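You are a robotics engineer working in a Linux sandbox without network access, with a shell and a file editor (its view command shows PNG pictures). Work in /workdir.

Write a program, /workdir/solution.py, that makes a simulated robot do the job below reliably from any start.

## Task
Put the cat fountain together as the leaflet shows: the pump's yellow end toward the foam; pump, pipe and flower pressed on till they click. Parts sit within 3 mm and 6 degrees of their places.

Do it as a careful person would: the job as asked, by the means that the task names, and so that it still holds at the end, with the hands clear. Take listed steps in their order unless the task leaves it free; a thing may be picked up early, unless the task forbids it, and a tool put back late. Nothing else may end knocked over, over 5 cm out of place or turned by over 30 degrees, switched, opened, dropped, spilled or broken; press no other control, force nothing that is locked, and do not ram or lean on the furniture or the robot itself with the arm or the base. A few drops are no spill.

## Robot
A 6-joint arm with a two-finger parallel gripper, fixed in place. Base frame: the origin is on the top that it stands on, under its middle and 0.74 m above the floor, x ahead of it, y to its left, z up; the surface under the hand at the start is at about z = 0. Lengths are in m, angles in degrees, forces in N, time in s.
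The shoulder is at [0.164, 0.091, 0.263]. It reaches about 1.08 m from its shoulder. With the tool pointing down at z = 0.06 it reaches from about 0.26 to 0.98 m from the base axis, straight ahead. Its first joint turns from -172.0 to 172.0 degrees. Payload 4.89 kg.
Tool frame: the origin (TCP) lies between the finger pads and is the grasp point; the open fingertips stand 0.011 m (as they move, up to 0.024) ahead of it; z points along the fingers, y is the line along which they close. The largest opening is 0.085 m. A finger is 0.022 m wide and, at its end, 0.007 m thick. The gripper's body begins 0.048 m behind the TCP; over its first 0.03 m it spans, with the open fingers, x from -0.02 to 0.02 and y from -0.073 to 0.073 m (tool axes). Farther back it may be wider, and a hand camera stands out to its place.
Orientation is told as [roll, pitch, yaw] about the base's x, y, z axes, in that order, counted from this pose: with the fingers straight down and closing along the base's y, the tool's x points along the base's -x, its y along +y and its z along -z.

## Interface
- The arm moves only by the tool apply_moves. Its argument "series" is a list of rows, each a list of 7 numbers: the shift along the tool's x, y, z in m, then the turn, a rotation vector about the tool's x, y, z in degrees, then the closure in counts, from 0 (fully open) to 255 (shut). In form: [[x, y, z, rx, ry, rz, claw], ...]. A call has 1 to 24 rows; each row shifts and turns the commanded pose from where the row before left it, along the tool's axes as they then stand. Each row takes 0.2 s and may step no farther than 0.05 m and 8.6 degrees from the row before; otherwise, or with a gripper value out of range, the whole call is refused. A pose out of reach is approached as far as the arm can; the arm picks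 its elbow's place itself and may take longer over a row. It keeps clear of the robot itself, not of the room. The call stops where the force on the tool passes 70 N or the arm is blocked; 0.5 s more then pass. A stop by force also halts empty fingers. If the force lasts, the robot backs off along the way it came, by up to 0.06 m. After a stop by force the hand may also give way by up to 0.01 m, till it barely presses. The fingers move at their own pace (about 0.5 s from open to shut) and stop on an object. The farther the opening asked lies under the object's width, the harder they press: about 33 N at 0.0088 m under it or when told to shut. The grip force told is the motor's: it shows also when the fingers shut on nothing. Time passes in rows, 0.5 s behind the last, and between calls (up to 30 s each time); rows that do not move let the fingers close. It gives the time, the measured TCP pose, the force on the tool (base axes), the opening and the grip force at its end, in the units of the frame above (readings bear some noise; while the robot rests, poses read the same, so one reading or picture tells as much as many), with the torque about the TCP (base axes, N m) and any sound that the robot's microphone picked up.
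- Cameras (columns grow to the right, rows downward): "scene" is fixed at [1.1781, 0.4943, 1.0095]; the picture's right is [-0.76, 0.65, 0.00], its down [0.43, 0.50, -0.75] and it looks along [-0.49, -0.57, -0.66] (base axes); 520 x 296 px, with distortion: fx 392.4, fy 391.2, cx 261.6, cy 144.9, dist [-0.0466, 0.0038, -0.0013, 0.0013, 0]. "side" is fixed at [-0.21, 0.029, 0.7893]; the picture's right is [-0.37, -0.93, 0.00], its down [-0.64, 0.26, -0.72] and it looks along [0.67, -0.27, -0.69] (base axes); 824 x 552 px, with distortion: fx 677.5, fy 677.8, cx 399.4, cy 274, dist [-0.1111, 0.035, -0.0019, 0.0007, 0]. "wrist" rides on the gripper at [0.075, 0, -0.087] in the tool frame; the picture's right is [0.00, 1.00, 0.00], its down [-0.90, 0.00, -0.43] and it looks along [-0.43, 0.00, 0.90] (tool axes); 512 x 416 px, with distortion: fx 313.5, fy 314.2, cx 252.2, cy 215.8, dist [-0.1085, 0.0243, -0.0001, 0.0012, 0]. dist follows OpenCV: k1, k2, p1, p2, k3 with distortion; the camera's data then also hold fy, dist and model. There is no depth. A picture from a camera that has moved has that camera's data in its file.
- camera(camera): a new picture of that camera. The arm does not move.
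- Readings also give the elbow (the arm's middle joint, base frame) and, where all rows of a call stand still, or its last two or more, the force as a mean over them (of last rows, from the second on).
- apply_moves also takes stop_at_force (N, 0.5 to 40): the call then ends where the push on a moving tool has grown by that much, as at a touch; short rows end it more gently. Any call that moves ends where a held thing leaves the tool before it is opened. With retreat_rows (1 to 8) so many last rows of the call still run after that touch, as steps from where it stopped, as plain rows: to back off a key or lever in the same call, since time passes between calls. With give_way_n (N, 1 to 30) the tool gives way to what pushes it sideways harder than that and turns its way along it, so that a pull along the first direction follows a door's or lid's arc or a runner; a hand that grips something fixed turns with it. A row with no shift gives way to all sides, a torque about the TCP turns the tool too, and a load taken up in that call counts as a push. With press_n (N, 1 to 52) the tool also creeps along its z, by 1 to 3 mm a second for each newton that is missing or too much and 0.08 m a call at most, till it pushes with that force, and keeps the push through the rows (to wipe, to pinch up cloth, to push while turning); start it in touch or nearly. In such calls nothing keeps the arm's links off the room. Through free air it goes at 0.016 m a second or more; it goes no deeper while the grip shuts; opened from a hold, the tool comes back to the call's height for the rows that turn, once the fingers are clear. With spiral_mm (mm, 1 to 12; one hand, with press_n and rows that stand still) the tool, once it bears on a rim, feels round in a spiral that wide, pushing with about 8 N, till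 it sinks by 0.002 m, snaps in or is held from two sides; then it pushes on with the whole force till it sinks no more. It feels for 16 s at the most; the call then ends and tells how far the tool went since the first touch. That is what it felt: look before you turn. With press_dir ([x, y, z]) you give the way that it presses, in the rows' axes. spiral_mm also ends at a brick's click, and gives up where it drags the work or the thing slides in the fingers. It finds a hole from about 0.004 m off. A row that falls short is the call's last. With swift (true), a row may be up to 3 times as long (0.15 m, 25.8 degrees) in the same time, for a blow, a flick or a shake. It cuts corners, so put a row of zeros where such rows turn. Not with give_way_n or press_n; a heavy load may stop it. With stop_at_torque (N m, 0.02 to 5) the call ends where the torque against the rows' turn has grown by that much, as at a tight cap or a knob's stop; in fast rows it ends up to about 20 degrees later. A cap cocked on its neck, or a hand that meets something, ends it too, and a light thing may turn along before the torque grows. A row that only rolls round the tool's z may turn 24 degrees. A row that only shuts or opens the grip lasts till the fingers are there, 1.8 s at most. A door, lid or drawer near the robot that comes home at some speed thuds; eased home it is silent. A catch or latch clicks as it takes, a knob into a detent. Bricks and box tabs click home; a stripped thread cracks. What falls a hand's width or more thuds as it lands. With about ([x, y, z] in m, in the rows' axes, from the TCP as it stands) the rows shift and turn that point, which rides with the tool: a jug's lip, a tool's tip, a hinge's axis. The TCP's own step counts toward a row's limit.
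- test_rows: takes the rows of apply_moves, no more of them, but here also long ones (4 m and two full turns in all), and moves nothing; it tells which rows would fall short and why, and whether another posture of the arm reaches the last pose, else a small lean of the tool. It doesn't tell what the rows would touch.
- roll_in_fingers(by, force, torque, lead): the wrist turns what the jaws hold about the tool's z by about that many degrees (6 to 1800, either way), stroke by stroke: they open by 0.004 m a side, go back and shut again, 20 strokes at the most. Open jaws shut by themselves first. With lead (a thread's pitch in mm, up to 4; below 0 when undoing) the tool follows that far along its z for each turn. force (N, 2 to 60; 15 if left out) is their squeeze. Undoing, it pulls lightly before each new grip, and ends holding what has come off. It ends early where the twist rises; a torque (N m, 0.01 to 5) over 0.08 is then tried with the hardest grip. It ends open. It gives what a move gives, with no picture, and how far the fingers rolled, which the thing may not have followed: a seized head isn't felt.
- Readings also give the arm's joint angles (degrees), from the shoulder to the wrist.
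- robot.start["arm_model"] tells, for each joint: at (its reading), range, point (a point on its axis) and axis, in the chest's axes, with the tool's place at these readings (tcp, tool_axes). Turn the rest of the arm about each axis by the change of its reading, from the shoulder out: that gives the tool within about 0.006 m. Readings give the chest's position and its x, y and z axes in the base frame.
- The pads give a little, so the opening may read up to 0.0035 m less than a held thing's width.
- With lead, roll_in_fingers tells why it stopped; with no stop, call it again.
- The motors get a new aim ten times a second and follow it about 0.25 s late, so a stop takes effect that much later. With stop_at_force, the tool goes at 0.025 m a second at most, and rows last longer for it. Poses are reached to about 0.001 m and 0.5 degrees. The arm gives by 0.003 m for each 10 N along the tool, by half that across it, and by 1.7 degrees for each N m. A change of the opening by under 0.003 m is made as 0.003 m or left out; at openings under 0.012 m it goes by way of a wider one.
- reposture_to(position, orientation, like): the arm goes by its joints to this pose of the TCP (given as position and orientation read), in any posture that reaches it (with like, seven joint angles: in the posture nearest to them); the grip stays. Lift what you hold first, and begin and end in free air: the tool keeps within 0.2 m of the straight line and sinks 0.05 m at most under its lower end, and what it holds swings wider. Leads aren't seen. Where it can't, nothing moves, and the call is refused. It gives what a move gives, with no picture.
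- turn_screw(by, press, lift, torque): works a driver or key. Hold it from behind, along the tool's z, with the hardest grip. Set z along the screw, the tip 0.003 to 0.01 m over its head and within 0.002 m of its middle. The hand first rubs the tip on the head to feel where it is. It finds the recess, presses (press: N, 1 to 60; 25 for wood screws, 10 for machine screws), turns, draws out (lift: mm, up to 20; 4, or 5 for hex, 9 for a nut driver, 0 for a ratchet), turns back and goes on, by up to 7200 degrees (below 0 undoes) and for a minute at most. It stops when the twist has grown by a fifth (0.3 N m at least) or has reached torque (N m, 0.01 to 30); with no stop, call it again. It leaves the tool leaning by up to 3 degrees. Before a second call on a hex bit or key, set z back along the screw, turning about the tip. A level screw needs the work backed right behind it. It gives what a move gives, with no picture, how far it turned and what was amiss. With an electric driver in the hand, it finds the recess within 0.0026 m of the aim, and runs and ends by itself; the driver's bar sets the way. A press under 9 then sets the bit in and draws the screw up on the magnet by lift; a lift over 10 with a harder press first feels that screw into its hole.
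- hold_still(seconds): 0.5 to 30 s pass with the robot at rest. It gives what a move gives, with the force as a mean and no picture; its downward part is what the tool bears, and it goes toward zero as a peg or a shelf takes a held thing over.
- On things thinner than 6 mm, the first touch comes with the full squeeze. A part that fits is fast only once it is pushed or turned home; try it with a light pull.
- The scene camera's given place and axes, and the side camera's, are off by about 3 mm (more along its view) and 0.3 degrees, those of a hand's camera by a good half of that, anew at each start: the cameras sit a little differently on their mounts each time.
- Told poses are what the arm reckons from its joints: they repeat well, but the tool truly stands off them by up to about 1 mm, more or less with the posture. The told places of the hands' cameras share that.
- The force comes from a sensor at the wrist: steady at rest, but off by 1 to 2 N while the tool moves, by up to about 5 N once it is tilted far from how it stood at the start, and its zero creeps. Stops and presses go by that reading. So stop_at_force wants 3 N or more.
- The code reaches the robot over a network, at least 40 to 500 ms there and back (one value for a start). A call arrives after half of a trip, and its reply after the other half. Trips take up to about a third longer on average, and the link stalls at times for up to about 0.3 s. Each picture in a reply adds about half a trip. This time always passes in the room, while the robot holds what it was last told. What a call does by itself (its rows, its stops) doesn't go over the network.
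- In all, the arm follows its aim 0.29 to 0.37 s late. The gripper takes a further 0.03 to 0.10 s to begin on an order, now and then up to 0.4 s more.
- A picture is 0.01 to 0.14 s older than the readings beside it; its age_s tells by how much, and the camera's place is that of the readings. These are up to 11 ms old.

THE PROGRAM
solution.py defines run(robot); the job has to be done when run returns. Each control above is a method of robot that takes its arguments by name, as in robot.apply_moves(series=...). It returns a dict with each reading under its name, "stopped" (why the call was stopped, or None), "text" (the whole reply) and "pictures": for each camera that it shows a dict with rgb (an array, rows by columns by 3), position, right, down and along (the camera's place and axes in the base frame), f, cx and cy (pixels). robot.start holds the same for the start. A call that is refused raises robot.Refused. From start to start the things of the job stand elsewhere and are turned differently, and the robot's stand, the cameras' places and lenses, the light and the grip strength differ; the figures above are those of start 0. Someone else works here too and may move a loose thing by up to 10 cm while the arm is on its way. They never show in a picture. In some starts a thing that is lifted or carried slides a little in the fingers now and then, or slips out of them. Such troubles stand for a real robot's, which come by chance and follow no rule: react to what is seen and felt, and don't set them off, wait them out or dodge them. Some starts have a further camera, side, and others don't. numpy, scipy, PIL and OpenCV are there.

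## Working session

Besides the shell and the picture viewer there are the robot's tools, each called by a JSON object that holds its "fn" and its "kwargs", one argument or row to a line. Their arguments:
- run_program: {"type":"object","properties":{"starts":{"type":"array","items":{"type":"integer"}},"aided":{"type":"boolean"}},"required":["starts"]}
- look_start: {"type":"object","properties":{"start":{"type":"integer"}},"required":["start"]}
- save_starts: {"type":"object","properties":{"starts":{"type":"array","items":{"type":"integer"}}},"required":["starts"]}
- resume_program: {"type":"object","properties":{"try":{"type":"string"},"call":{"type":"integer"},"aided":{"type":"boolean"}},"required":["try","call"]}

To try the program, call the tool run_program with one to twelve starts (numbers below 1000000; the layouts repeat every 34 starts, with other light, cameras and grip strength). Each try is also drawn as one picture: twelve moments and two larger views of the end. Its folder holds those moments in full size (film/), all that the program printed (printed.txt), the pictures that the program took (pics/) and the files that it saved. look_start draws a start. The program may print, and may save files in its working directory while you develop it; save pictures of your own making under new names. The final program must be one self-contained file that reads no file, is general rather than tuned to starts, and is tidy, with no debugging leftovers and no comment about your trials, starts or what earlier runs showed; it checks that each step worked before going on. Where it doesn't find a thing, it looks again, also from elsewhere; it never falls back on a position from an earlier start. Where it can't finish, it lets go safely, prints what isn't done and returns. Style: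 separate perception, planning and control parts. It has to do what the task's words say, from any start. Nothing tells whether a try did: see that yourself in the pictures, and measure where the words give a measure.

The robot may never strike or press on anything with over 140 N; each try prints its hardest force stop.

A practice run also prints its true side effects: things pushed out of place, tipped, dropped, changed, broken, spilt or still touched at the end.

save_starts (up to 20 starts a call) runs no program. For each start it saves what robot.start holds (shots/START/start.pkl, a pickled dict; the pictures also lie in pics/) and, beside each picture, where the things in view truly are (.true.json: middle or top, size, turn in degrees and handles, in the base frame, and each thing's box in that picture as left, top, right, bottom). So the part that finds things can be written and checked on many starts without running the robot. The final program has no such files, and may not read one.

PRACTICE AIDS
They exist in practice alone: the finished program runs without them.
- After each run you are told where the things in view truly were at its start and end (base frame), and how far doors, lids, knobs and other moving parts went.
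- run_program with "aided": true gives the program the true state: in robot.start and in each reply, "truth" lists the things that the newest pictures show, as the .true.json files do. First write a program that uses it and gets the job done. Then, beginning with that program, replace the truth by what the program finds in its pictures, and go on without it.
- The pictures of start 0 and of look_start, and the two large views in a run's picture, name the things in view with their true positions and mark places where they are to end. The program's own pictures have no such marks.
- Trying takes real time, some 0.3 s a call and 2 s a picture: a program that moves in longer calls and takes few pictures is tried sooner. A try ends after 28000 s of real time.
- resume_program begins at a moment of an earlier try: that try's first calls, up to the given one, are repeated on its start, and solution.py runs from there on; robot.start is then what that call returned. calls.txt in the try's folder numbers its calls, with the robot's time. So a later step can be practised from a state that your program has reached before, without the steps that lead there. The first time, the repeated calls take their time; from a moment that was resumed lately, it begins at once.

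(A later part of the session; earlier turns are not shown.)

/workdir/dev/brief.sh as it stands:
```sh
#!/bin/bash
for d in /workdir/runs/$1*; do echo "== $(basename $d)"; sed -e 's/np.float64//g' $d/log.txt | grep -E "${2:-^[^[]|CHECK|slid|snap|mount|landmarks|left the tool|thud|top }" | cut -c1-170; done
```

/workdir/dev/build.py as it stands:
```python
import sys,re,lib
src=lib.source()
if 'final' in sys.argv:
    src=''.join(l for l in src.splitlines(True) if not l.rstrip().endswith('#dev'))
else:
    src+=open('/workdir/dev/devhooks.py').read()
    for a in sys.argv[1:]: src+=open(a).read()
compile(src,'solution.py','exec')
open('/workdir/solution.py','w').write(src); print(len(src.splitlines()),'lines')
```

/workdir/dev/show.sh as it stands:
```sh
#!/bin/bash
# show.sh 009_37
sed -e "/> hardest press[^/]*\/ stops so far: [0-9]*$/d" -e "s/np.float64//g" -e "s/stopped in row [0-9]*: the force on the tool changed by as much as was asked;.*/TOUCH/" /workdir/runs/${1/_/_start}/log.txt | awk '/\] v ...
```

```bash
cd /workdir/dev; python3 build.py; ./brief.sh 043 "^[^[]|DROP|fallen|examined" | sed -e "s/, None//g" | cut -c1-150
```

```text
2432 lines
== 043_start55
[92] DROP plan {'pump': 'p', 'foam': 'p', 'pipe': 'p', 'first filter': 'p', 'second filter': 't', 'flower': 't'}
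[96] DROP over holder
[96] DROP pump p [ 0.3  -0.12  0.09] 0.85 from bowl [0.22 0.15]
pump: stress drop
[123] examined [(0.53, 7, 8, 2), (0.53, 7, 8, 2), (0.53, 7, 8, 2), (0.5, 39, 173, 2), (0.5, 39, 172, 2)]
[181] fallen pump [(0.63, 0), (0.35, 90), (0.33, 90), (0.31, 180), (0.3, 180), (0.29, 159), (0.23, 151)] None askew 0.64 0.45 2.07
recovered pump after 104
[244] DROP over dish
[244] DROP foam p [ 0.55 -0.34  0.07] 0.15 from bowl [-0.11  0.21]
foam: stress drop
[269] examined [(0.67, 1, 1, -2), (0.66, 1, 2, -2), (0.66, 1, 2, -3), (0.55, 12, 92, -3), (0.55, 12, 92, -3)]
[318] fallen foam [(0.79, 0), (0.53, 90), (0.47, 90), (0.35, 90), (0.34, 90)] None askew 0.8 0.75 2.16
recovered foam after 92
[380] DROP over dish
[380] DROP pipe p [ 0.59 -0.47  0.07] 0.26 from bowl [-0.21  0.3 ]
pipe: stress drop
[405] examined [(0.56, 11, 0, 1), (0.56, 11, 0, 1), (0.56, 11, 0, 1), (0.56, 11, 0, 1), (0.19, 27, 117, -2)]
recovered pipe after 88
[564] DROP over dish
[564] DROP first filter p [ 0.63 -0.47  0.07] 0.37 from bowl [-0.24  0.28]
first filter: stress drop
[592] examined [(0.68, 10, 0, 1), (0.68, 10, 0, 1), (0.68, 10, 0, 1), (0.68, 10, 1, 1), (0.68, 10, 1, 1)]
recovered first filter after 53
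[658] fallen filter [(0.79, 0), (0.78, 0), (0.23, 180), (0.1, 90), (0.09, 90), (0.07, 90), (0.03, 90)] None askew 0.79 0.78 0.54
second filter: the part has slipped on the way
then: the part has left the fingers
[699] fallen filter [(0.73, 0), (0.26, 180), (0.12, 90), (0.11, 90), (0.08, 90), (0.04, 90), (0.03, 90)] None askew 0.75 1.25 0.71
[728] DROP second filter t [ 0.32 -0.43  0.11] 75.64 from bowl [0.04 0.4 ]
second filter: stress drop
[752] fallen filter [(0.75, 0), (0.25, 180), (0.11, 90), (0.1, 90), (0.07, 90), (0.05, 90), (0.03, 90)] None askew 0.76 0.86 0.26
recovered second filter after 44
[859] DROP flower t [ 0.42 -0.38  0.1 ] 86.34 from bowl [-0.02  0.31]
flower: stress drop
[884] fallen flower [(0.71, 0), (0.56, 180), (0.55, 180), (0.35, 36), (0.34, 36), (0.23, 36), (0.18, 90)] None askew 0.72 0.46 0.95
recovered flower after 40
The fountain is put together.
== 043_start60
pump: there is no way to take the part there
pump: there is no way to take the part there
[89] DROP plan {'pump': 'p', 'foam': 'p', 'pipe': 'p', 'first filter': 'p', 'second filter': 't', 'flower': 't'}
[92] DROP over dish
[92] DROP pump p [ 0.89 -0.41  0.07] 0.32 from bowl [ 0.39 -0.18]
pump: stress drop
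[126] fallen pump [(0.51, 90), (0.1, 159), (0.09, 180), (0.08, 180), (0.08, 90), (0.06, 180), (0.05, 159)] None askew 0.45 0.45 0.77
[183] fallen pump [(0.49, 90), (0.45, 90), (0.09, 90), (0.08, 180), (0.07, 90), (0.06, 180), (0.06, 151)] None askew 0.49 0.22 0.51
[248] fallen pump [(0.53, 180), (0.33, 0), (0.32, 0), (0.3, 151), (0.29, 151), (0.28, 159), (0.26, 90)] None askew 0.53 0.56 0.39
[320] fallen pump [(0.48, 90), (0.46, 90), (0.33, 151), (0.33, 0), (0.32, 151), (0.31, 180), (0.31, 0)] None askew 0.48 0.26 0.94
pump: the part does not come to lie as it should
== 043_start65
[166] DROP plan {'pump': 'p', 'foam': 'p', 'pipe': 'p', 'first filter': 'p', 'second filter': 't', 'flower': 't'}
[170] DROP over holder
[170] DROP pump p [0.36 0.09 0.07] 0.62 from bowl [0.18 0.03]
pump: stress drop
[204] examined [(0.77, 9, 2, 6), (0.77, 9, 2, 6), (0.77, 41, 177, 4), (0.77, 41, 177, 4), (0.77, 41, 177, 4)]
[256] fallen pump [(0.71, 0), (0.4, 90), (0.39, 90), (0.35, 180), (0.34, 180), (0.32, 159), (0.28, 151)] None askew 0.71 0.64 1.51
recovered pump after 106
[318] DROP over dish
[318] DROP foam p [0.63 0.38 0.07] 0.29 from bowl [-0.21 -0.03]
foam: stress drop
[341] examined [(0.75, 26, 91, 0), (0.75, 26, 91, 0), (0.75, 26, 90, 0), (0.75, 26, 90, 0), (0.74, 26, 90, 0)]
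[395] fallen foam [(0.8, 90), (0.42, 0), (0.38, 0), (0.35, 0), (0.22, 90), (0.21, 90), (0.18, 90)] None askew 0.82 1.11 0.49
[452] fallen foam [(0.83, 0), (0.5, 90), (0.47, 90), (0.3, 90)] None askew 0.85 1.14 0.37
recovered foam after 146
[505] DROP over filter
[505] DROP pipe p [ 0.43 -0.14  0.08] 93.3 from bowl [0.26 0.26]
pipe: stress drop
pipe: there is no way to take the part there
[568] examined [(0.6, 10, 91, 3), (0.6, 10, 91, 3), (0.6, 10, 91, 2), (0.4, 8, 88, 0), (0.39, 10, 90, -2)]
pipe: there is no way to take the part there
recovered pipe after 116
[714] DROP over dish
[714] DROP first filter p [0.78 0.4  0.07] 0.3 from bowl [-0.35  0.04]
first filter: stress drop
[744] examined [(0.6, 24, 18, 0), (0.6, 24, 18, 0), (0.6, 24, 18, 0), (0.6, 24, 18, 0), (0.6, 24, 18, 0)]
recovered first filter after 51
[802] fallen filter [(0.81, 0), (0.25, 180), (0.12, 90), (0.11, 90), (0.07, 90), (0.05, 90), (0.02, 90)] None askew 0.81 0.07 0.29
second filter: the part has slipped on the way
then: the part has left the fingers
[846] fallen filter [(0.82, 0), (0.26, 180), (0.09, 90), (0.06, 90), (0.04, 90), (0.02, 90), (0.01, 90)] None askew 0.82 0.25 0.21
[874] DROP second filter t [0.61 0.08 0.08] 63.54 from bowl [-0.01  0.19]
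second filter: stress drop
[902] fallen filter [(0.73, 180), (0.14, 90), (0.13, 90), (0.12, 90), (0.07, 90), (0.06, 90), (0.06, 0)] None askew 0.73 0.23 0.36
[956] fallen filter [(0.65, 90), (0.64, 90), (0.08, 180), (0.07, 180), (0.07, 90), (0.05, 180), (0.03, 90)] None askew 0.65 0.7 0.09
second filter: the part has slipped on the way
then: the part has left the fingers
[1013] fallen filter [(0.85, 0), (0.25, 180), (0.11, 90), (0.09, 90), (0.05, 90), (0.03, 90), (0.02, 90)] None askew 0.85 0.46 0.07
recovered second filter after 156
dish: the part has slipped on the way
then: the part has left the fingers
[1098] examined [(0.67, 30, 17, 0), (0.67, 30, 17, 1), (0.67, 30, 17, 0), (0.67, 30, 17, 1), (0.67, 30, 17, 1)]
flower: the part has slipped on the way
then: the part has left the fingers
[1203] fallen flower [(0.75, 0), (0.57, 180), (0.32, 36), (0.31, 36), (0.28, 36), (0.12, 90), (0.11, 90)] None askew 0.75 0.52 0.86
The fountain is put together.
```

```bash
cd /workdir/dev; ./show.sh 043_60 | sed -e "s/, None//g" | grep -v "leaflet\|TOUCH\|missing\|lying dish\|lying foam\|lying filter\|fountain" | sed -n '/DROP over/,$p' | cut -c1-170; grep -n "\] view" /workdir/runs/043_start60/log.txt | sed -n 14,50p | cut -d' ' -f3,4 | tr '\n' ';'
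```

```text
[92] DROP over dish
[92] DROP pump p [ 0.89 -0.41  0.07] 0.32 from bowl [ 0.39 -0.18]
pump: stress drop
[99] spot [('pump', 0.42), ('pump', 0.41), ('pump', 0.37), ('pump', 0.34)]
v14 [112] lying pump 0.43 None 23.68
v15 [122] lying pump 0.55 None 0.15
v16 [126] lying pump 0.49 None 0.86
[126] fallen pump [(0.51, 90), (0.1, 159), (0.09, 180), (0.08, 180), (0.08, 90), (0.06, 180), (0.05, 159)] None askew 0.45 0.45 0.77
[126] PLAN pump False 2.73 15.02 15.0
v17 [138] lying pump 0.55 None 1.68
v18 [141] lying pump 0.44 None 1.29
[148] gripped 0.04 0.04 33.1
v19 [150] held pump fast [0.35 0.06 0.21] [-0.04 -0.1   0.07] [0.57 0.57 0.57 0.63 0.65]
v20 [156] held pump slid-sag [-0.31  0.19  1.63] [0.   0.36 0.35] [0.64 0.65 0.65 0.73 0.74]
[169] lying pump 0.52 None 0.6
v22 [177] lying holder 0.69 None 0.57
[177] lying pump 0.4 None 33.27
[183] lying pump 0.55 None 32.67
[183] fallen pump [(0.49, 90), (0.45, 90), (0.09, 90), (0.08, 180), (0.07, 90), (0.06, 180), (0.06, 151)] None askew 0.49 0.22 0.51
[183] PLAN pump False 2.89 44.99 45.0
v24 [204] lying pump 0.7 None 0.58
v25 [207] lying pump 0.68 None 1.25
[214] gripped 0.04 0.04 33.0
v26 [217] held pump fast [-0.32  0.11  0.22] [-0.04 -0.02  0.01] [0.73 0.74 0.72 0.73 0.76]
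v27 [225] held pump fast [-0.25  0.1  -0.13] [-0.    0.11  0.06] [0.7  0.72 0.7  0.73 0.76]
v28 [235] lying holder 0.57 None 1.1
[235] lying pump 0.21 None 4.25
[242] lying pump 0.44 None 5.6
[248] lying pump 0.47 None 6.49
[248] fallen pump [(0.53, 180), (0.33, 0), (0.32, 0), (0.3, 151), (0.29, 151), (0.28, 159), (0.26, 90)] None askew 0.53 0.56 0.39
[248] PLAN pump False 5.08 44.99 45.0
v31 [269] lying pump 0.7 None 0.46
v32 [272] lying pump 0.71 None 0.26
[279] gripped 0.05 0.05 32.4
v33 [281] held pump fast [0.8  0.04 0.13] [-0.02  0.23  0.16] [0.77 0.78 0.76 0.79 0.8 ]
v34 [292] held pump fast [-0.04  0.02  0.41] [-0.07  0.04 -0.07] [0.67 0.62 0.62 0.66 0.68]
[306] lying pump 0.69 None 0.96
v36 [315] lying holder 0.73 None 1.1
[315] lying pipe 0.67 None 1.33
[315] lying pump 0.18 None 0.7
[320] lying flower 0.51 None 1.64
[320] lying pump 0.44 None 0.66
[320] fallen pump [(0.48, 90), (0.46, 90), (0.33, 151), (0.33, 0), (0.32, 151), (0.31, 180), (0.31, 0)] None askew 0.48 0.26 0.94
[320] PLAN pump False 3.18 49.99 40.0
v38 [335] lying pump 0.68 None 0.42
v39 [338] lying pump 0.56 None 0.43
[345] gripped 0.05 0.05 32.7
v40 [347] held pump fast [0.18 0.18 0.1 ] [ 0.05 -0.01  0.03] [0.62 0.62 0.62 0.63 0.64]
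v41 [355] held pump fast [-0.22  0.11  0.1 ] [0.02 0.04 0.09] [0.62 0.62 0.62 0.62 0.62]
pump: the part does not come to lie as it should
14 look_at<look_round;15 look_at<look_round;16 look_at<look_round;17 confirm<take;18 confirm<take;19 check_hold<take;20 check_hold<put_down;21 look_at<look_round;22 look_at<look_round;23 look_at<look_round;24 confirm<take;25 confirm<take;26 check_hold<take;27 check_hold<put_down;28 look_at<look_round;29 look_at<look_round;30 look_at<look_round;31 confirm<take;32 confirm<take;33 check_hold<take;34 check_hold<put_down;35 look_at<look_round;36 look_at<look_round;37 look_at<look_round;38 confirm<take;39 confirm<take;40 check_hold<take;41 check_hold<put_down;
```

```bash
cd /workdir/dev; ls; wc -l src/*; ls /workdir
```

```text
a.png
allstarts.pkl
b.png
ba.py
ba2.py
brief.sh
build.py
c.png
cal0.txt
common.py
crop.py
d.png
devhooks.py
e.py
e1.py
e2.py
e3.py
e4.py
e5.py
e6.py
exl.py
exp1.py
exp2.py
exp3.py
exp_tail.py
explore_lib.py
h1.txt
h2.txt
kin.py
l0.txt
l1.txt
last.py
lay.py
layouts.txt
leaflets.pkl
lib.py
m2.py
mkexp.py
move.txt
move1.txt
noz.pkl
p120.pkl
par.sh
plain.txt
plan_after.txt
plan_before.txt
proto_models.py
rect.py
rega0.pkl
rega1.pkl
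regb0.pkl
regb1.pkl
resume.py
s0.txt
s1.txt
selfcol.py
sheet0.png
sheet1.png
sheet2.png
show.sh
sight
slides.py
spot_after.txt
spot_before.txt
src
src_v1
src_v2
src_v3
src_v4
src_v5
src_v6
src_v7
src_v8
src_v9
st_a.py
st_b.py
st_c.py
stress.py
sub.py
t_116.py
t_120.py
t_120b.py
t_120c.py
t_admit.py
t_c.py
t_cal.py
t_cal2.py
t_cast.py
t_cast2.py
t_cast3.py
t_col.py
t_cols.py
t_dbg.py
t_dbg2.py
t_drops.py
t_exam.py
t_f.py
t_fallen.py
t_fallen2.py
t_find.py
t_flat.py
t_flower.py
t_held.py
t_hit.py
t_hit2.py
t_hue.py
t_land.py
t_leaf.py
t_leaf2.py
t_noway.py
t_noz.py
t_order.py
t_perch.py
t_pipe.py
t_plan.py
t_pole.py
t_reg.py
t_rigid.py
t_self.py
t_settle.py
t_sight.py
t_slips.py
t_sliver.py
t_spot.py
t_stand.py
t_strip.py
t_true_hold.py
t_x.py
t_y.py
t_yaw.py
t_zoom.py
tumble.txt
tumble1.txt
vis.py
vw.py
   144 src/a0a_head.py
    39 src/a0b_hand.py
   122 src/a1_shapes.py
   289 src/a2_parts.py
   220 src/a3_fit.py
   136 src/a4a_find.py
   342 src/a4b_eye.py
   172 src/a5_plan.py
   268 src/a6_tasks.py
    91 src/a7_arm.py
   206 src/a8_scout.py
   356 src/a9_job.py
  2385 total
dev
pics
runs
shots
solution.py
start0
```

```bash
cd /workdir/dev; cat build.py; cat brief.sh; cat show.sh
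```

```text
import sys,re,lib
src=lib.source()
if 'final' in sys.argv:
    src=''.join(l for l in src.splitlines(True) if not l.rstrip().endswith('#dev'))
else:
    src+=open('/workdir/dev/devhooks.py').read()
    for a in sys.argv[1:]: src+=open(a).read()
compile(src,'solution.py','exec')
open('/workdir/solution.py','w').write(src); print(len(src.splitlines()),'lines')
#!/bin/bash
for d in /workdir/runs/$1*; do echo "== $(basename $d)"; sed -e 's/np.float64//g' $d/log.txt | grep -E "${2:-^[^[]|CHECK|slid|snap|mount|landmarks|left the tool|thud|top }" | cut -c1-170; done
#!/bin/bash
# show.sh 009_37
sed -e "/> hardest press[^/]*\/ stops so far: [0-9]*$/d" -e "s/np.float64//g" -e "s/stopped in row [0-9]*: the force on the tool changed by as much as was asked;.*/TOUCH/" /workdir/runs/${1/_/_start}/log.txt | awk '/\] view /{v=$3; next} {if(v){printf "v%s ",v; v=""} print}'
```

```bash
cd /workdir/dev; cat src/a0a_head.py src/a0b_hand.py src/a1_shapes.py src/a2_parts.py
```

```text
"""Puts the cat fountain together in the order of its leaflet.

Pump, foam, riser pipe, filter holder, two carbon filters, dish and flower go into
the bowl one after the other. Each part is found by fitting its edge model to the
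hand camera's pictures, is measured again in the fingers, is fed in under force
control, and is checked in its place before the next one is fetched.

Sections: geometry, part models, perception, planning, control.
Lengths are in metres, angles in degrees, and poses are 4 x 4 matrices.
"""
import copy
import itertools
import re
from collections import namedtuple
from dataclasses import dataclass, field, replace
from functools import cached_property

import cv2
import numpy as np
from scipy import ndimage, spatial
from scipy.sparse import csgraph
from scipy.spatial.transform import Rotation

# ======================================================================================
# Geometry
# ======================================================================================

X, Y, Z = np.eye(3)


def pose(rotation=None, position=(0.0, 0.0, 0.0)):
    matrix = np.eye(4)
    if rotation is not None:
        matrix[:3, :3] = rotation
    matrix[:3, 3] = position
    return matrix


def shift(x=0.0, y=0.0, z=0.0):
    return pose(position=(x, y, z))


def turn(axis, degrees):
    return pose(cv2.Rodrigues(np.radians(degrees) * np.asarray(axis, float))[0])


def nudge(step):
    """Pose from a shift (three lengths) and a rotation vector (three angles)."""
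    return pose(cv2.Rodrigues(np.radians(np.asarray(step[3:6], float)))[0], step[:3])


def flat_pose(x, y, yaw, z=0.0):
    return shift(x, y, z) @ turn(Z, yaw)


def inverse(matrix):
    return pose(matrix[:3, :3].T, -matrix[:3, :3].T @ matrix[:3, 3])


def moved(matrix, points):
    return np.asarray(points, float) @ matrix[:3, :3].T + matrix[:3, 3]


def unit(vectors):
    return vectors / np.maximum(np.linalg.norm(vectors, axis=-1, keepdims=True), 1e-12)


def wrap(angle, period=360.0):
    return (angle + period / 2) % period - period / 2


def heading(vector):
    return np.degrees(np.arctan2(vector[1], vector[0]))


def angle_between(a, b):
    return np.degrees(np.arccos(np.clip(unit(a) @ unit(b), -1.0, 1.0)))


def levelled(matrix):
    """The nearest pose that stands flat on the table."""
    return flat_pose(*matrix[:2, 3], heading(matrix[:2, 0]))


def rotation_vector(matrix):
    return np.degrees(Rotation.from_matrix(matrix[:3, :3]).as_rotvec())


def distance(a, b):
    return float(np.linalg.norm(a[:3, 3] - b[:3, 3]))


def raised(matrix, height):
    return shift(z=height) @ matrix


def between(a, b, share):
    step = inverse(a) @ b
    return a @ nudge(share * np.r_[step[:3, 3], rotation_vector(step)])


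def turn_between(a, b):
    return float(np.linalg.norm(rotation_vector(inverse(a) @ b)))


class Solid:
    """A convex body: the points p with normals @ p <= offsets."""

    def __init__(self, normals, offsets):
        self.normals, self.offsets = normals, offsets

    @classmethod
    def box(cls, low, high):
        return cls(np.vstack([np.eye(3), -np.eye(3)]), np.r_[np.maximum(low, high), -np.minimum(low, high)])

    @classmethod
    def drum(cls, radius, bottom, top, sides=16):
        angles = np.arange(sides) * 2 * np.pi / sides
        normals = np.vstack([np.c_[np.cos(angles), np.sin(angles), 0 * angles], Z, -Z])
        return cls(normals, np.r_[np.full(sides, radius), top, -bottom])

    @classmethod
    def hull(cls, corners, faces):
        """The body round some corners, with these face normals and bevels that keep gaps near its edges true."""
        normals = unit(np.array([normal for normal in itertools.product((-1, 0, 1), repeat=3) if any(normal)] + faces))
        return cls(normals, (np.array(corners) @ normals.T).max(axis=0))

    def at(self, matrix, grown=0.0):
        normals = self.normals @ matrix[:3, :3].T
        return Solid(normals, self.offsets + normals @ matrix[:3, 3] + grown)

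    def gaps(self, points):
        """How far each point lies outside (never more than its true distance)."""
        return (points @ self.normals.T - self.offsets).max(axis=-1)

    def hides(self, points):
        """Whether the body lies between the origin and each point."""
        rate = points @ self.normals.T
        share = self.offsets / np.where(np.abs(rate) < 1e-12, 1e-12, rate)
        enters = np.where(rate < 0, share, 0.0).max(axis=1)
        leaves = np.where(rate >= 0, share, 1.0).min(axis=1)
        return np.maximum(enters, 0.0) < np.minimum(leaves, 1.0)


# ======================================================================================
# Hand model
# ======================================================================================

WIDEST = 0.0853
PAD = 0.011
POINTING_DOWN = pose(np.diag([-1.0, 1.0, -1.0]))
CAMERA_MOUNT = shift(0.075, 0.0, -0.0878) @ turn(Y, -25.5) @ turn(Z, 90)


def tip_reach(opening):
    """How far the fingertips stand ahead of the tool's origin; they swing on an arc."""
    return np.sqrt(0.0571 ** 2 - (0.0376 - (0.085 - opening) / 2) ** 2) - 0.032


def hand_balls(opening):
    """The hand as rows of x, y, z and radius in the tool's frame."""
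    inner, tip = opening / 2, tip_reach(opening)
    outline = np.array([(0.02, 0.007, -0.06), (PAD, inner, tip - 0.0375), (PAD, inner, tip), (PAD, inner + 0.007, tip),
                        (0.0135, inner + 0.013, tip - 0.02), (0.0135, inner + 0.018, tip - 0.0375),
                        (0.0195, inner + 0.032, tip - 0.051), (0.02, 0.07, -0.075)])
    rail = np.vstack([np.linspace(a, b, 2 + int(np.linalg.norm(b - a) / 0.008)) for a, b in zip(outline, outline[1:])])
    fingers = np.vstack([rail * (x, y, 1) for x in (-1, 0, 1) for y in (-1, 1)])
    palm = [(0, 0, -0.068, 0.02), (0, 0, -0.1, 0.041), (0, 0, -0.13, 0.041), (0, 0, -0.16, 0.041)]
    camera = [(0.079, 0, -0.097, 0.03), (0.05, 0, -0.125, 0.025)]
    return np.vstack([np.c_[fingers, np.zeros(len(fingers))], palm, camera])


def hand_solids(opening):
    """What the hand hides from its own camera, in the tool's frame."""
    inner, tip = opening / 2, tip_reach(opening)
    solids = [Solid.box((-0.04, -0.04, -0.2), (0.021, 0.04, -0.047))]
    for side in (-1, 1):
        solids.append(Solid.box((-0.0125, side * (inner - 0.0003), tip - 0.04),
                                (0.0125, side * (inner + 0.014), tip + 0.001)))
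        solids.append(Solid.box((-0.02, side * (inner - 0.002), -0.08), (0.02, side * (inner + 0.033), tip - 0.036)))
    return solids


# ======================================================================================
# Part models
# ======================================================================================

SIDES = np.array([X, -X, Y, -Y, Z, -Z])
DARKER, EITHER, LIGHTER = -1.0, 0.0, 1.0
TEAL, BLUE, YELLOW, GREEN, DARK, PALE, GREY, DIM, BARE = range(9)


def rounded_rectangle(x0, x1, y0, y1, radius=0.0):
    """Corner points, anticlockwise."""
    corners = ((x1, y1, -1, -1), (x0, y1, 1, -1), (x0, y0, 1, 1), (x1, y0, -1, 1))
    points = []
    for quarter, (x, y, sx, sy) in enumerate(corners):
        for angle in np.radians(90 * quarter + np.linspace(0, 90, 4 if radius else 1)):
            points.append((x + radius * (sx + np.cos(angle)), y + radius * (sy + np.sin(angle))))
    return np.array(points)


def circle(radius, count=28):
    angles = np.arange(count) * 2 * np.pi / count
    return np.reshape(radius, (-1, 1)) / np.cos(np.pi / count) * np.c_[np.cos(angles), np.sin(angles)]


class Shape:
    """The edges and colours that a thing shows in a picture, and the solids that it fills.

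    An edge sample is directed and has the thing on its left. It shows while its left
    face is turned to the camera and its right face away (a zero normal sets no
    condition). A rounded edge shows one radius farther to the right. The bowl's outer
    edges have no teal beyond them, which tells them from the highlights on its rim.
    """

    def __init__(self, spacing=0.002, turned=False):
        self.spacing = spacing
        self.turned = turned  # it looks alike from all sides, and has soft edges
        self.samples = np.zeros((0, 16))
        self.solids = []
        self.spots = []

    def edge(self, start, end, left=(0, 0, 0), right=(0, 0, 0), radius=0.0, tone=EITHER, weight=1.0, ends_teal=False):
        if not weight:
            return
        start, end = np.asarray(start, float), np.asarray(end, float)
        length = np.linalg.norm(end - start)
        count = max(1, round(length / self.spacing))
        points = start + np.outer((np.arange(count) + 0.5) / count, end - start)
        weight *= min(1.0, length / self.spacing)
        common = np.r_[unit(end - start), left, right, radius, tone, weight, ends_teal]
        self.samples = np.vstack([self.samples, np.c_[points, np.tile(common, (count, 1))]])

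    def mark(self, outline, z, facing=1, **look):
        """An outline on a face that looks up, or with a facing of -1 down."""
        for a, b in zip(outline, np.roll(outline, -facing, axis=0)):
            self.edge((*a, z), (*b, z), left=facing * Z, **look)

    def prism(self, outline, bottom, top, foot=0.5, **look):
        """The silhouette of an upright prism; foot weighs its lower edge, often in shadow."""
        sides = unit(np.roll(outline, -1, axis=0) - outline)
        normals = np.c_[sides[:, 1], -sides[:, 0], np.zeros(len(sides))]
        low = dict(look, weight=foot * look.get("weight", 1.0))
        for a, b, normal, before in zip(outline, np.roll(outline, -1, axis=0), normals,
                                        np.roll(normals, 1, axis=0)):
            self.edge((*a, top), (*b, top), Z, normal, **look)
            self.edge((*b, top), (*a, top), normal, Z, **look)
            self.edge((*a, bottom), (*b, bottom), normal, -Z, **low)
            self.edge((*b, bottom), (*a, bottom), -Z, normal, **low)
            if top - bottom > 0.004:
                self.edge((*a, bottom), (*a, top), before, normal, **look)
                self.edge((*a, top), (*a, bottom), normal, before, **look)

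    def block(self, low, high, radius, **look):
        """A box with rounded edges."""
        (x0, y0, z0), (x1, y1, z1) = np.add(low, radius), np.subtract(high, radius)
        self.prism(rounded_rectangle(x0, x1, y0, y1), z0, z1, radius=radius, **look)
        self.solids.append(Solid.box(low, high))

    def cylinder(self, radius, bottom, top, ends=(1.0, 1.0), crease=0.0, **look):
        """A cylinder about z; ends weighs its lower and upper rims, and crease their near halves."""
        self.edge((0, 0, bottom), (0, 0, top), radius=radius, **look)
        self.edge((0, 0, top), (0, 0, bottom), radius=radius, **look)
        rim = circle(radius)
        for a, b in zip(rim, np.roll(rim, -1, axis=0)):
            normal = unit(np.r_[a + b, 0.0])
            for z, end, weight in ((bottom, -Z, ends[0]), (top, Z, ends[1])):
                rim_look = dict(look, weight=weight * look.get("weight", 1.0))
                first, second = ((*a, z), (*b, z)) if end[2] > 0 else ((*b, z), (*a, z))
                self.edge(first, second, end, normal, **rim_look)
                self.edge(second, first, normal, end, **rim_look)
                self.edge(first, second, end, -normal, weight=weight * crease)
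        self.solids.append(Solid.drum(radius, bottom, top))

    def slots(self, middle, half_length, half_width, count, z):
        """Two rows of dark slots, a centimetre apart, on both sides of the middle."""
        for x, y in itertools.product((-middle, middle), (np.arange(count) - count // 2) * 0.01):
            self.mark(rounded_rectangle(x - half_length, x + half_length, y - half_width, y + half_width),
                      z, tone=DARKER, weight=0.6)

    def paint(self, colour, *grids, up=SIDES):
        """A patch that has to show this colour while one of these sides is up, as grids of xs, ys and zs."""
        self.spots.append((colour, np.array([point for grid in grids for point in itertools.product(*grid)]), up))

    def patches(self, where):
        top = SIDES[np.argmax(SIDES @ where[2, :3])]
        return [(colour, points) for colour, points, sides in self.spots if np.max(np.dot(sides, top)) > 0.5]

    def visible(self, place, blockers=()):
        """The samples that show with the shape at this place in the camera's frame."""
        samples = self.samples
        towards = unit(inverse(place)[:3, 3] - samples[:, :3])
        left, right = samples[:, 6:9], samples[:, 9:12]
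        shows = (((left * towards).sum(axis=1) > 0) | ~left.any(axis=1)) & ((right * towards).sum(axis=1) <= 0)
        outward = np.cross(samples[:, 3:6], towards)
        shows &= np.linalg.norm(outward, axis=1) > 0.2
        points = samples[:, :3] + samples[:, 12:13] * unit(outward)
        seen = moved(place, points)
        shows &= seen[:, 2] > 0.02
        for solid in [own.at(place, -0.0015) for own in self.solids] + list(blockers):
            shows[shows] = ~solid.hides(seen[shows])
        return np.flatnonzero(shows), points[shows]


# A way to hold a part: the tool's pose in the part's frame, the part's width there,
# and how much less it is liked than the best way.
Hold = namedtuple("Hold", "tool width cost")
SLANTS = (-55, -45, -35, -15, 0, 15, 35, 45, 55)


def pinches(x, y, lowest, width, yaws, cost=0.0, rest=np.eye(4), leans=range(-45, 46, 5)):
    """Holds on a part in a rest pose, with the pads no lower than the given height.

    The jaws close along y turned by each yaw, and the hand leans about that line.
    """
    holds = []
    for yaw, lean in itertools.product(yaws, leans):
        height = lowest + PAD * (abs(np.cos(np.radians(lean))) + abs(np.sin(np.radians(lean))))
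        tool = flat_pose(x, y, yaw, height) @ turn(Y, lean) @ POINTING_DOWN @ shift(z=PAD - tip_reach(width))
        holds.append(Hold(inverse(rest) @ tool, width, cost))
    return holds


def fingertip_holds(middle, width, yaw):
    """Holds from every side that reach only to a part's middle, for one that has fallen awkwardly."""
    return [Hold(flat_pose(0, 0, yaw + way, middle) @ turn(Y, lean) @ POINTING_DOWN @ shift(z=-tip_reach(width)),
                 width, 2.5) for way in (0, 180) for lean in range(0, 360, 15)]


def all_round(holds, period):
    """These holds and their twins on a part that is the same after a turn about z."""
    return [hold._replace(tool=turn(Z, yaw) @ hold.tool) for hold in holds for yaw in np.arange(0, 360, period)]


@dataclass(eq=False)
class Kind:
    """A kind of part. Its frame lies in the middle of its underside."""
    name: str
    shape: Shape
    period: float                                # the turn about z after which it is the same
    holds: list = field(default_factory=list)
    rests: list = field(default_factory=lambda: [np.eye(4)])
    tumbles: list = field(default_factory=list)  # further rest poses, which it may take if it falls
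    entry: float = 0.0                           # height over its seat at which it can first touch
    pushes: tuple = (4.0, 9.0)                   # the forces with which it is fed in
    fair_cost: float = 1.3                       # a dearer hold is worth a stopover
    knob: float = 0.0                            # height at which a part that clicks is pressed on
    soft: bool = False
    plain: float = 0.35                          # the score from which it counts as seen

    def rest_like(self, where):
        """The rest pose that is most like this pose."""
        rests = [twin for rest in self.rests + self.tumbles for twin in variants(self, rest)]
        return min(rests, key=lambda rest: round(angle_between(rest[2, :3], where[2, :3])))

    @cached_property
    def radius(self):
        return np.linalg.norm(self.shape.samples[:, :2], axis=1).max()

    @cached_property
    def anywhere(self):
        """The kind as it looks off the table: a shiny one loses the colours that it has there."""
        shape = copy.copy(self.shape)
        shape.spots = [] if shape.turned else shape.spots
        return replace(self, shape=shape)

    @cached_property
    def leans(self):
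        """Poses in which a large part leans on something, with its lowest point on the table."""
        tilts = [turn(Z, -yaw) @ turn(Y, angle) @ turn(Z, yaw) for angle in (17, 34) for yaw in (0, 50, 90, 130)]
        return [raised(tilted, -moved(tilted, outline_points(self))[:, 2].min()) for tilted in tilts if self.large]

    @property
    def large(self):
        """Whether it is large enough for a slight tilt to show in a picture."""
        return self.radius > 0.04

    @property
    def tray(self):
        """Whether it is as wide as the bowl."""
        return self.radius > 0.09


def variants(kind, where):
    """All poses in which a kind fills the same space as in this one."""
    return [where @ turn(Z, yaw) for yaw in np.arange(0, 360, kind.period)]


def nearest_variant(kind, where, near):
    return min(variants(kind, where), key=lambda variant: turn_between(variant, near))


def outline_points(kind):
    """Points all over a part, to keep it clear of the room."""
    points = kind.shape.samples[:, :3]
    return points[np.unique(np.rint(points / 0.012), axis=0, return_index=True)[1]]


def make_bowl():
    shape = Shape(0.003)
    shape.prism(rounded_rectangle(-0.0982, 0.0982, -0.0731, 0.0731, 0.0085), 0.004, 0.068,
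                foot=0.3, radius=0.002, ends_teal=True)
    shape.prism(rounded_rectangle(-0.0985, 0.0985, -0.0725, 0.0725, 0.0085)[::-1], 0.067, 0.068,
                foot=0.0, radius=0.002, weight=0.3)
    shape.spacing = 0.002
    shape.prism(rounded_rectangle(-0.0273, 0.052, -0.0215, 0.0215), 0.006, 0.0139)
    shape.mark(rounded_rectangle(-0.0247, 0.0247, -0.0187, 0.0187), 0.0139)
    shape.mark(rounded_rectangle(0.0297, 0.0491, -0.0187, 0.0187), 0.0139)
    shape.solids.append(Solid.box((-0.1, -0.075, 0.0), (0.1, 0.075, 0.006)))
    for side in (-1, 1):
        shape.solids.append(Solid.box((-0.1, side * 0.071, 0.0), (0.1, side * 0.075, 0.07)))
        shape.solids.append(Solid.box((side * 0.096, -0.075, 0.0), (side * 0.1, 0.075, 0.07)))
        shape.solids.append(Solid.box((-0.0273, side * 0.019, 0.0), (0.052, side * 0.0215, 0.014)))
    shape.paint(TEAL, ((-0.07, -0.04, 0.07), (-0.04, 0.04), [0.006]), ((-0.07, 0.0, 0.07), (-0.073, 0.073), [0.068]))
    return Kind("bowl", shape, 360)


def make_pump():
    shape = Shape(0.0015)
    shape.block((-0.024, -0.018, 0.0), (0.0145, 0.018, 0.032), 0.0023, tone=DARKER)
    shape.block((0.0145, -0.018, 0.0), (0.024, 0.018, 0.032), 0.002)
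    shape.cylinder(0.0055, 0.032, 0.04, ends=(0, 1), weight=0.4)
    shape.paint(DARK, ((-0.002, 0.002), (-0.002, 0.002), [0.037]), up=SIDES[:4])
    for sign, colour, face in ((-1, DARK, 0.0), (1, YELLOW, 0.032)):
        shape.paint(DARK, ((-0.018, -0.006, 0.008), (-0.012, 0.012), [face]), up=[sign * Z])
        shape.paint(YELLOW, ([0.0195], (-0.011, 0.0, 0.011), [face]), up=[sign * Z])
        shape.paint(DARK, ((-0.018, -0.006, 0.008), [sign * 0.018], (0.006, 0.026)), up=[sign * Y])
        shape.paint(YELLOW, ([0.0195], [sign * 0.018], (0.007, 0.016, 0.025)), up=[sign * Y])
        shape.paint(colour, ([sign * 0.024], (-0.011, 0.011), (0.007, 0.025)), up=[sign * X])
    holds = pinches(0, 0, 0.013, 0.036, (0, 180)) + pinches(0, 0, 0.013, 0.048, (90, 270), cost=0.3)
    tumbles = [shift(z=height) @ turn(axis, angle) @ shift(z=-0.016)
               for axis, height in ((X, 0.018), (Y, 0.024)) for angle in (-90, 90)]
    holds += [hold for rest, width, yaw in zip(tumbles, (0.048, 0.048, 0.036, 0.036), (90, 90, 0, 0))
              for hold in pinches(0, 0, 0.008, width, (yaw, yaw + 180), 2.0, rest, SLANTS)]
    holds += fingertip_holds(0.016, 0.036, 0) + fingertip_holds(0.016, 0.048, 90)
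    on_nozzle = ((X, 180, 0.024), (X, 151, 0.022), (X, -151, 0.022), (Y, 159, 0.0228), (Y, -159, 0.0228))
    tumbles += [shift(z=height) @ turn(axis, angle) @ shift(z=-0.016) for axis, angle, height in on_nozzle]
    return Kind("pump", shape, 360, holds, tumbles=tumbles, entry=0.008, knob=0.04, plain=0.27)


def foam_shape(thickness=0.018, width=0.036):
    shape = Shape(0.0015)
    shape.block((-thickness / 2, -width / 2, 0.0), (thickness / 2, width / 2, 0.028), 0.0018)
    shape.paint(BLUE, ((-0.004, 0.004), (-0.011, 0.0, 0.011), (0.009, 0.019)))
    return shape


def make_foam():
    holds = pinches(0, 0, 0.013, 0.036, (0, 180)) + pinches(0, 0, 0.013, 0.018, (90, 270), cost=0.3)
    tumbles = [shift(z=height) @ turn(axis, angle) @ shift(z=-0.014)
               for axis, height in ((Y, 0.009), (X, 0.018)) for angle in (-90, 90)]
    holds += [hold for rest, width, yaw in zip(tumbles, (0.036, 0.036, 0.018, 0.018), (0, 0, 90, 90))
              for hold in pinches(*moved(rest, 0.02 * Z)[:2], 0.003, width, (yaw, yaw + 180), 2.0, rest, SLANTS)]
    holds += fingertip_holds(0.014, 0.036, 0) + fingertip_holds(0.014, 0.018, 90)
    return Kind("foam", foam_shape(), 180, holds, tumbles=tumbles, entry=0.008, pushes=(3.5,), soft=True)


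def make_pipe():
    shape = Shape(0.0015, turned=True)
    shape.cylinder(0.012, 0.0, 0.009, crease=0.6)
    shape.cylinder(0.009, 0.009, 0.066, ends=(0, 1), crease=0.6)
    shape.cylinder(0.005, 0.066, 0.0745, ends=(0, 1))
    shape.mark(circle(0.0035, 14), 0.0745, tone=DARKER)
    for colour, up in ((GREY, SIDES[:4]), (DIM, SIDES[4:])):  # upright steel mirrors the table
        shape.paint(colour, ([-0.005], (-0.003, 0.003), (0.005, 0.02, 0.035, 0.05, 0.06)), up=up)
    for side in (-1, 1):
        shape.paint(BARE, ([0.0], [side * 0.019], (0.005, 0.025, 0.045, 0.065)), ([0.0], [0.0], [0.037 + side * 0.055]))
    lying = shift(z=0.0106) @ turn(Y, 92.6) @ shift(z=-0.0375)
    across = pinches(0.012, 0, 0.0025, 0.018, (0, 180), rest=lying, leans=range(-60, 61, 5))
    rolled = pinches(0.012, 0, 0.006, 0.018, (0, 180), rest=lying)
    holds = (across + pinches(0, 0, 0.04, 0.018, range(0, 360, 30), leans=range(-45, 46, 15))
             + [Hold(turn(Z, roll) @ hold.tool, hold.width, 1.0) for hold in rolled for roll in (-14, -7, 7, 14)])
    return Kind("pipe", shape, 15, holds, [lying, np.eye(4)], entry=0.008, fair_cost=3.6, knob=0.0745, plain=0.22)


def make_holder():
    shape = Shape(0.003)
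    shape.prism(rounded_rectangle(-0.094, 0.094, -0.069, 0.069, 0.006), 0.0, 0.004, tone=LIGHTER)
    shape.solids.append(Solid.box((-0.094, -0.069, 0.0), (0.094, 0.069, 0.004)))
    shape.slots(0.055, 0.014, 0.0014, 9, 0.004)
    for middle, wall in itertools.product((-0.055, 0.055), (0.0, 0.0023)):
        x, y = 0.0221 + wall, 0.0512 + wall
        shape.mark(rounded_rectangle(middle - x, middle + x, -y, y), 0.0085, weight=0.3)
    shape.mark(circle(0.0099), 0.03, tone=DARKER)
    shape.cylinder(0.0158, 0.004, 0.03, ends=(0, 1), weight=0.3)
    shape.paint(PALE, ((-0.085, -0.025, 0.025, 0.085), (-0.06, 0.06), [0.004]))
    holds = pinches(0, 0, 0.0125, 0.032, (90, 270)) + pinches(0, 0, 0.0125, 0.032, range(0, 360, 15), cost=1.0)
    return Kind("holder", shape, 180, holds, entry=0.064, pushes=(4.0,), plain=0.45)


def make_filter():
    shape = Shape(0.003)
    shape.prism(rounded_rectangle(-0.02, 0.02, -0.049, 0.049, 0.003), 0.001, 0.015, radius=0.001)
    shape.solids.append(Solid.box((-0.021, -0.05, 0.0), (0.021, 0.05, 0.016)))
    shape.mark(rounded_rectangle(-0.017, 0.017, -0.046, 0.046), 0.016, tone=DARKER)
    shape.mark(rounded_rectangle(-0.0207, 0.0207, -0.0497, 0.0497, 0.0035), 0.0003, -1, tone=LIGHTER)
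    shape.paint(DARK, ((-0.01, 0.01), (-0.036, 0.0, 0.036), [0.016]), up=[Z])
    shape.paint(GREEN, ((-0.019, 0.019), (-0.04, -0.015, 0.015, 0.04), [0.016]), up=[Z])
    shape.paint(GREEN, ((-0.014, 0.0, 0.014), (-0.042, -0.015, 0.015, 0.042), [0.0]), up=[-Z])
    for sign in (-1, 1):
        shape.paint(GREEN, ([sign * 0.021], (-0.042, -0.015, 0.015, 0.042), (0.005, 0.011)), up=[sign * X])
        shape.paint(GREEN, ((-0.014, 0.0, 0.014), [sign * 0.05], (0.005, 0.011)), up=[sign * Y])
    holds = [hold for y in (-0.03, 0.0, 0.03) for hold in pinches(0, y, 0.0065, 0.042, (90, 270), 8 * abs(y))]
    flipped, on_end, on_side = (shift(z=height) @ turn(axis, angle) @ shift(z=-0.008)
                                for axis, angle, height in ((X, 180, 0.008), (X, 90, 0.05), (Y, 90, 0.021)))
    for y in (-0.033, 0.033):
        holds += pinches(0, y, 0.0035, 0.042, (90, 270), 2.0, flipped, SLANTS)
        holds += all_round(pinches(0, y, 0.012, 0.016, (90, 270), 2.0, on_side, SLANTS), 180)
    return Kind("filter", shape, 180, holds, tumbles=[flipped, on_end, on_side], entry=0.018)


def make_dish():
    shape = Shape(0.003)
    shape.prism(rounded_rectangle(-0.0986, 0.0986, -0.0736, 0.0736), 0.005, 0.0165, weight=0.5)
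    shape.solids.append(Solid.box((-0.1, -0.075, 0.003), (0.1, 0.075, 0.0095)))
    shape.slots(0.069, 0.009, 0.0012, 7, 0.0095)
    shape.mark(circle(0.017), 0.034, tone=DARKER)
    shape.cylinder(0.022, 0.0095, 0.034, ends=(0, 1), weight=0.3)
    shape.paint(PALE, ((-0.08, -0.04, 0.04, 0.08), (-0.05, 0.05), [0.0095]))
    holds = pinches(0, 0, 0.014, 0.044, (90, 270)) + pinches(0, 0, 0.014, 0.044, range(0, 360, 15), cost=1.0)
    return Kind("dish", shape, 180, holds, entry=0.049)


def make_flower():
    shape = Shape(0.0015)
    waves = 6 * np.arange(60) * 2 * np.pi / 60
    petals = circle(0.0234 - 0.0025 * np.cos(waves) + 0.0002 * np.cos(2 * waves), 60)
    shape.prism(petals, 0.0118, 0.0175, foot=1.0, radius=0.0018)
    shape.cylinder(0.0105, 0.0, 0.01, ends=(1, 0))
    shape.prism(circle(0.004), 0.0208, 0.0208, foot=1.0, radius=0.007, tone=DARKER, weight=2.75)  # the domed middle
    shape.solids += [Solid.drum(0.0225, 0.01, 0.0193), Solid.drum(0.0095, 0.0193, 0.027)]
    shape.paint(YELLOW, ((-0.004, 0.004), (-0.004, 0.004), [0.027]), up=[Z])
    shape.paint(YELLOW, ((-0.005, 0.005), (-0.005, 0.005), [0.0]), up=[-Z])  # the stem is a yellowish green
    shape.paint(YELLOW, ((-0.003, 0.003), (-0.003, 0.003), (0.003, 0.023)), up=SIDES[:4])
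    for z, up in ((0.0193, [Z]), (0.01, [-Z]), (0.0147, SIDES[:4])):
        shape.paint(PALE, ((-0.016, 0.016), (-0.009, 0.009), [z]), ([0.0], (-0.019, 0.019), [z]), up=up)
    flipped = shift(z=0.027) @ turn(X, 180)
    on_edge = [shift(z=0.027) @ turn(Y, 90) @ turn(Z, roll) @ shift(z=-0.0147) for roll in (0, 20, 40)]
    leaning = shift(z=0.0059) @ turn(Y, 36)
    holds = (pinches(0, 0, 0.007, 0.054, range(0, 360, 30))
             + pinches(0, 0, 0.003, 0.054, range(0, 360, 60), 2.0, flipped, SLANTS))
    return Kind("flower", shape, 60, holds, tumbles=[flipped, leaning] + on_edge,
                entry=0.009, knob=0.027, plain=0.3)


def make_leaflet():
    """The leaflet leans on its own stand, just in front of a wall."""
    shape = Shape(0.008)
    corners = [(-0.21, -0.095, 0.0), (0.21, -0.095, 0.0), (0.21, 0.055, 0.265), (-0.21, 0.055, 0.265)]
    face = unit(np.array([0.0, -0.265, 0.15]))
    for a, b in zip(corners, np.roll(corners, -1, axis=0)):
        shape.edge(a, b, left=face, tone=LIGHTER)
    shape.solids.append(Solid.hull(corners + [(x, 0.1, z) for x, _, z in corners], [face]))
    return Kind("leaflet", shape, 360)


BOWL, PUMP, FOAM, PIPE = make_bowl(), make_pump(), make_foam(), make_pipe()
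HOLDER, FILTER, DISH, FLOWER = make_holder(), make_filter(), make_dish(), make_flower()
LEAFLET = make_leaflet()

# The leaflet's steps: each part, its seat in the bowl's frame, and the earlier step that takes it.
Step = namedtuple("Step", "name kind seat base")
STEPS = (
    Step("pump", PUMP, shift(0.0, 0.0, 0.006), None),
    Step("foam", FOAM, shift(0.0394, 0.0, 0.006), None),
    Step("pipe", PIPE, shift(0.0, 0.0, 0.038), "pump"),
    Step("filter holder", HOLDER, shift(0.0, 0.0, 0.048), "pipe"),
    Step("first filter", FILTER, shift(0.055, 0.0, 0.052), "filter holder"),
    Step("second filter", FILTER, shift(-0.055, 0.0, 0.052), "filter holder"),
    Step("dish", DISH, shift(0.0, 0.0, 0.064), None),
    Step("flower", FLOWER, shift(0.0, 0.0, 0.104), "pipe"),
)


@dataclass(eq=False)
class Thing:
    """A thing in the room, where it was last seen."""
    kind: Kind
    pose: np.ndarray
    clicked: bool = False
    perched: bool = False  # it lies on or against another thing

    def solids(self):
        return [solid.at(self.pose) for solid in self.kind.shape.solids]

    def middle(self):
        return moved(self.pose, self.kind.shape.samples[:, :3].mean(axis=0))

    def is_like(self, other):
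        """Whether the other one is of the same kind and at about the same place."""
        return other.kind is self.kind and np.linalg.norm(other.middle() - self.middle()) < 0.025
```

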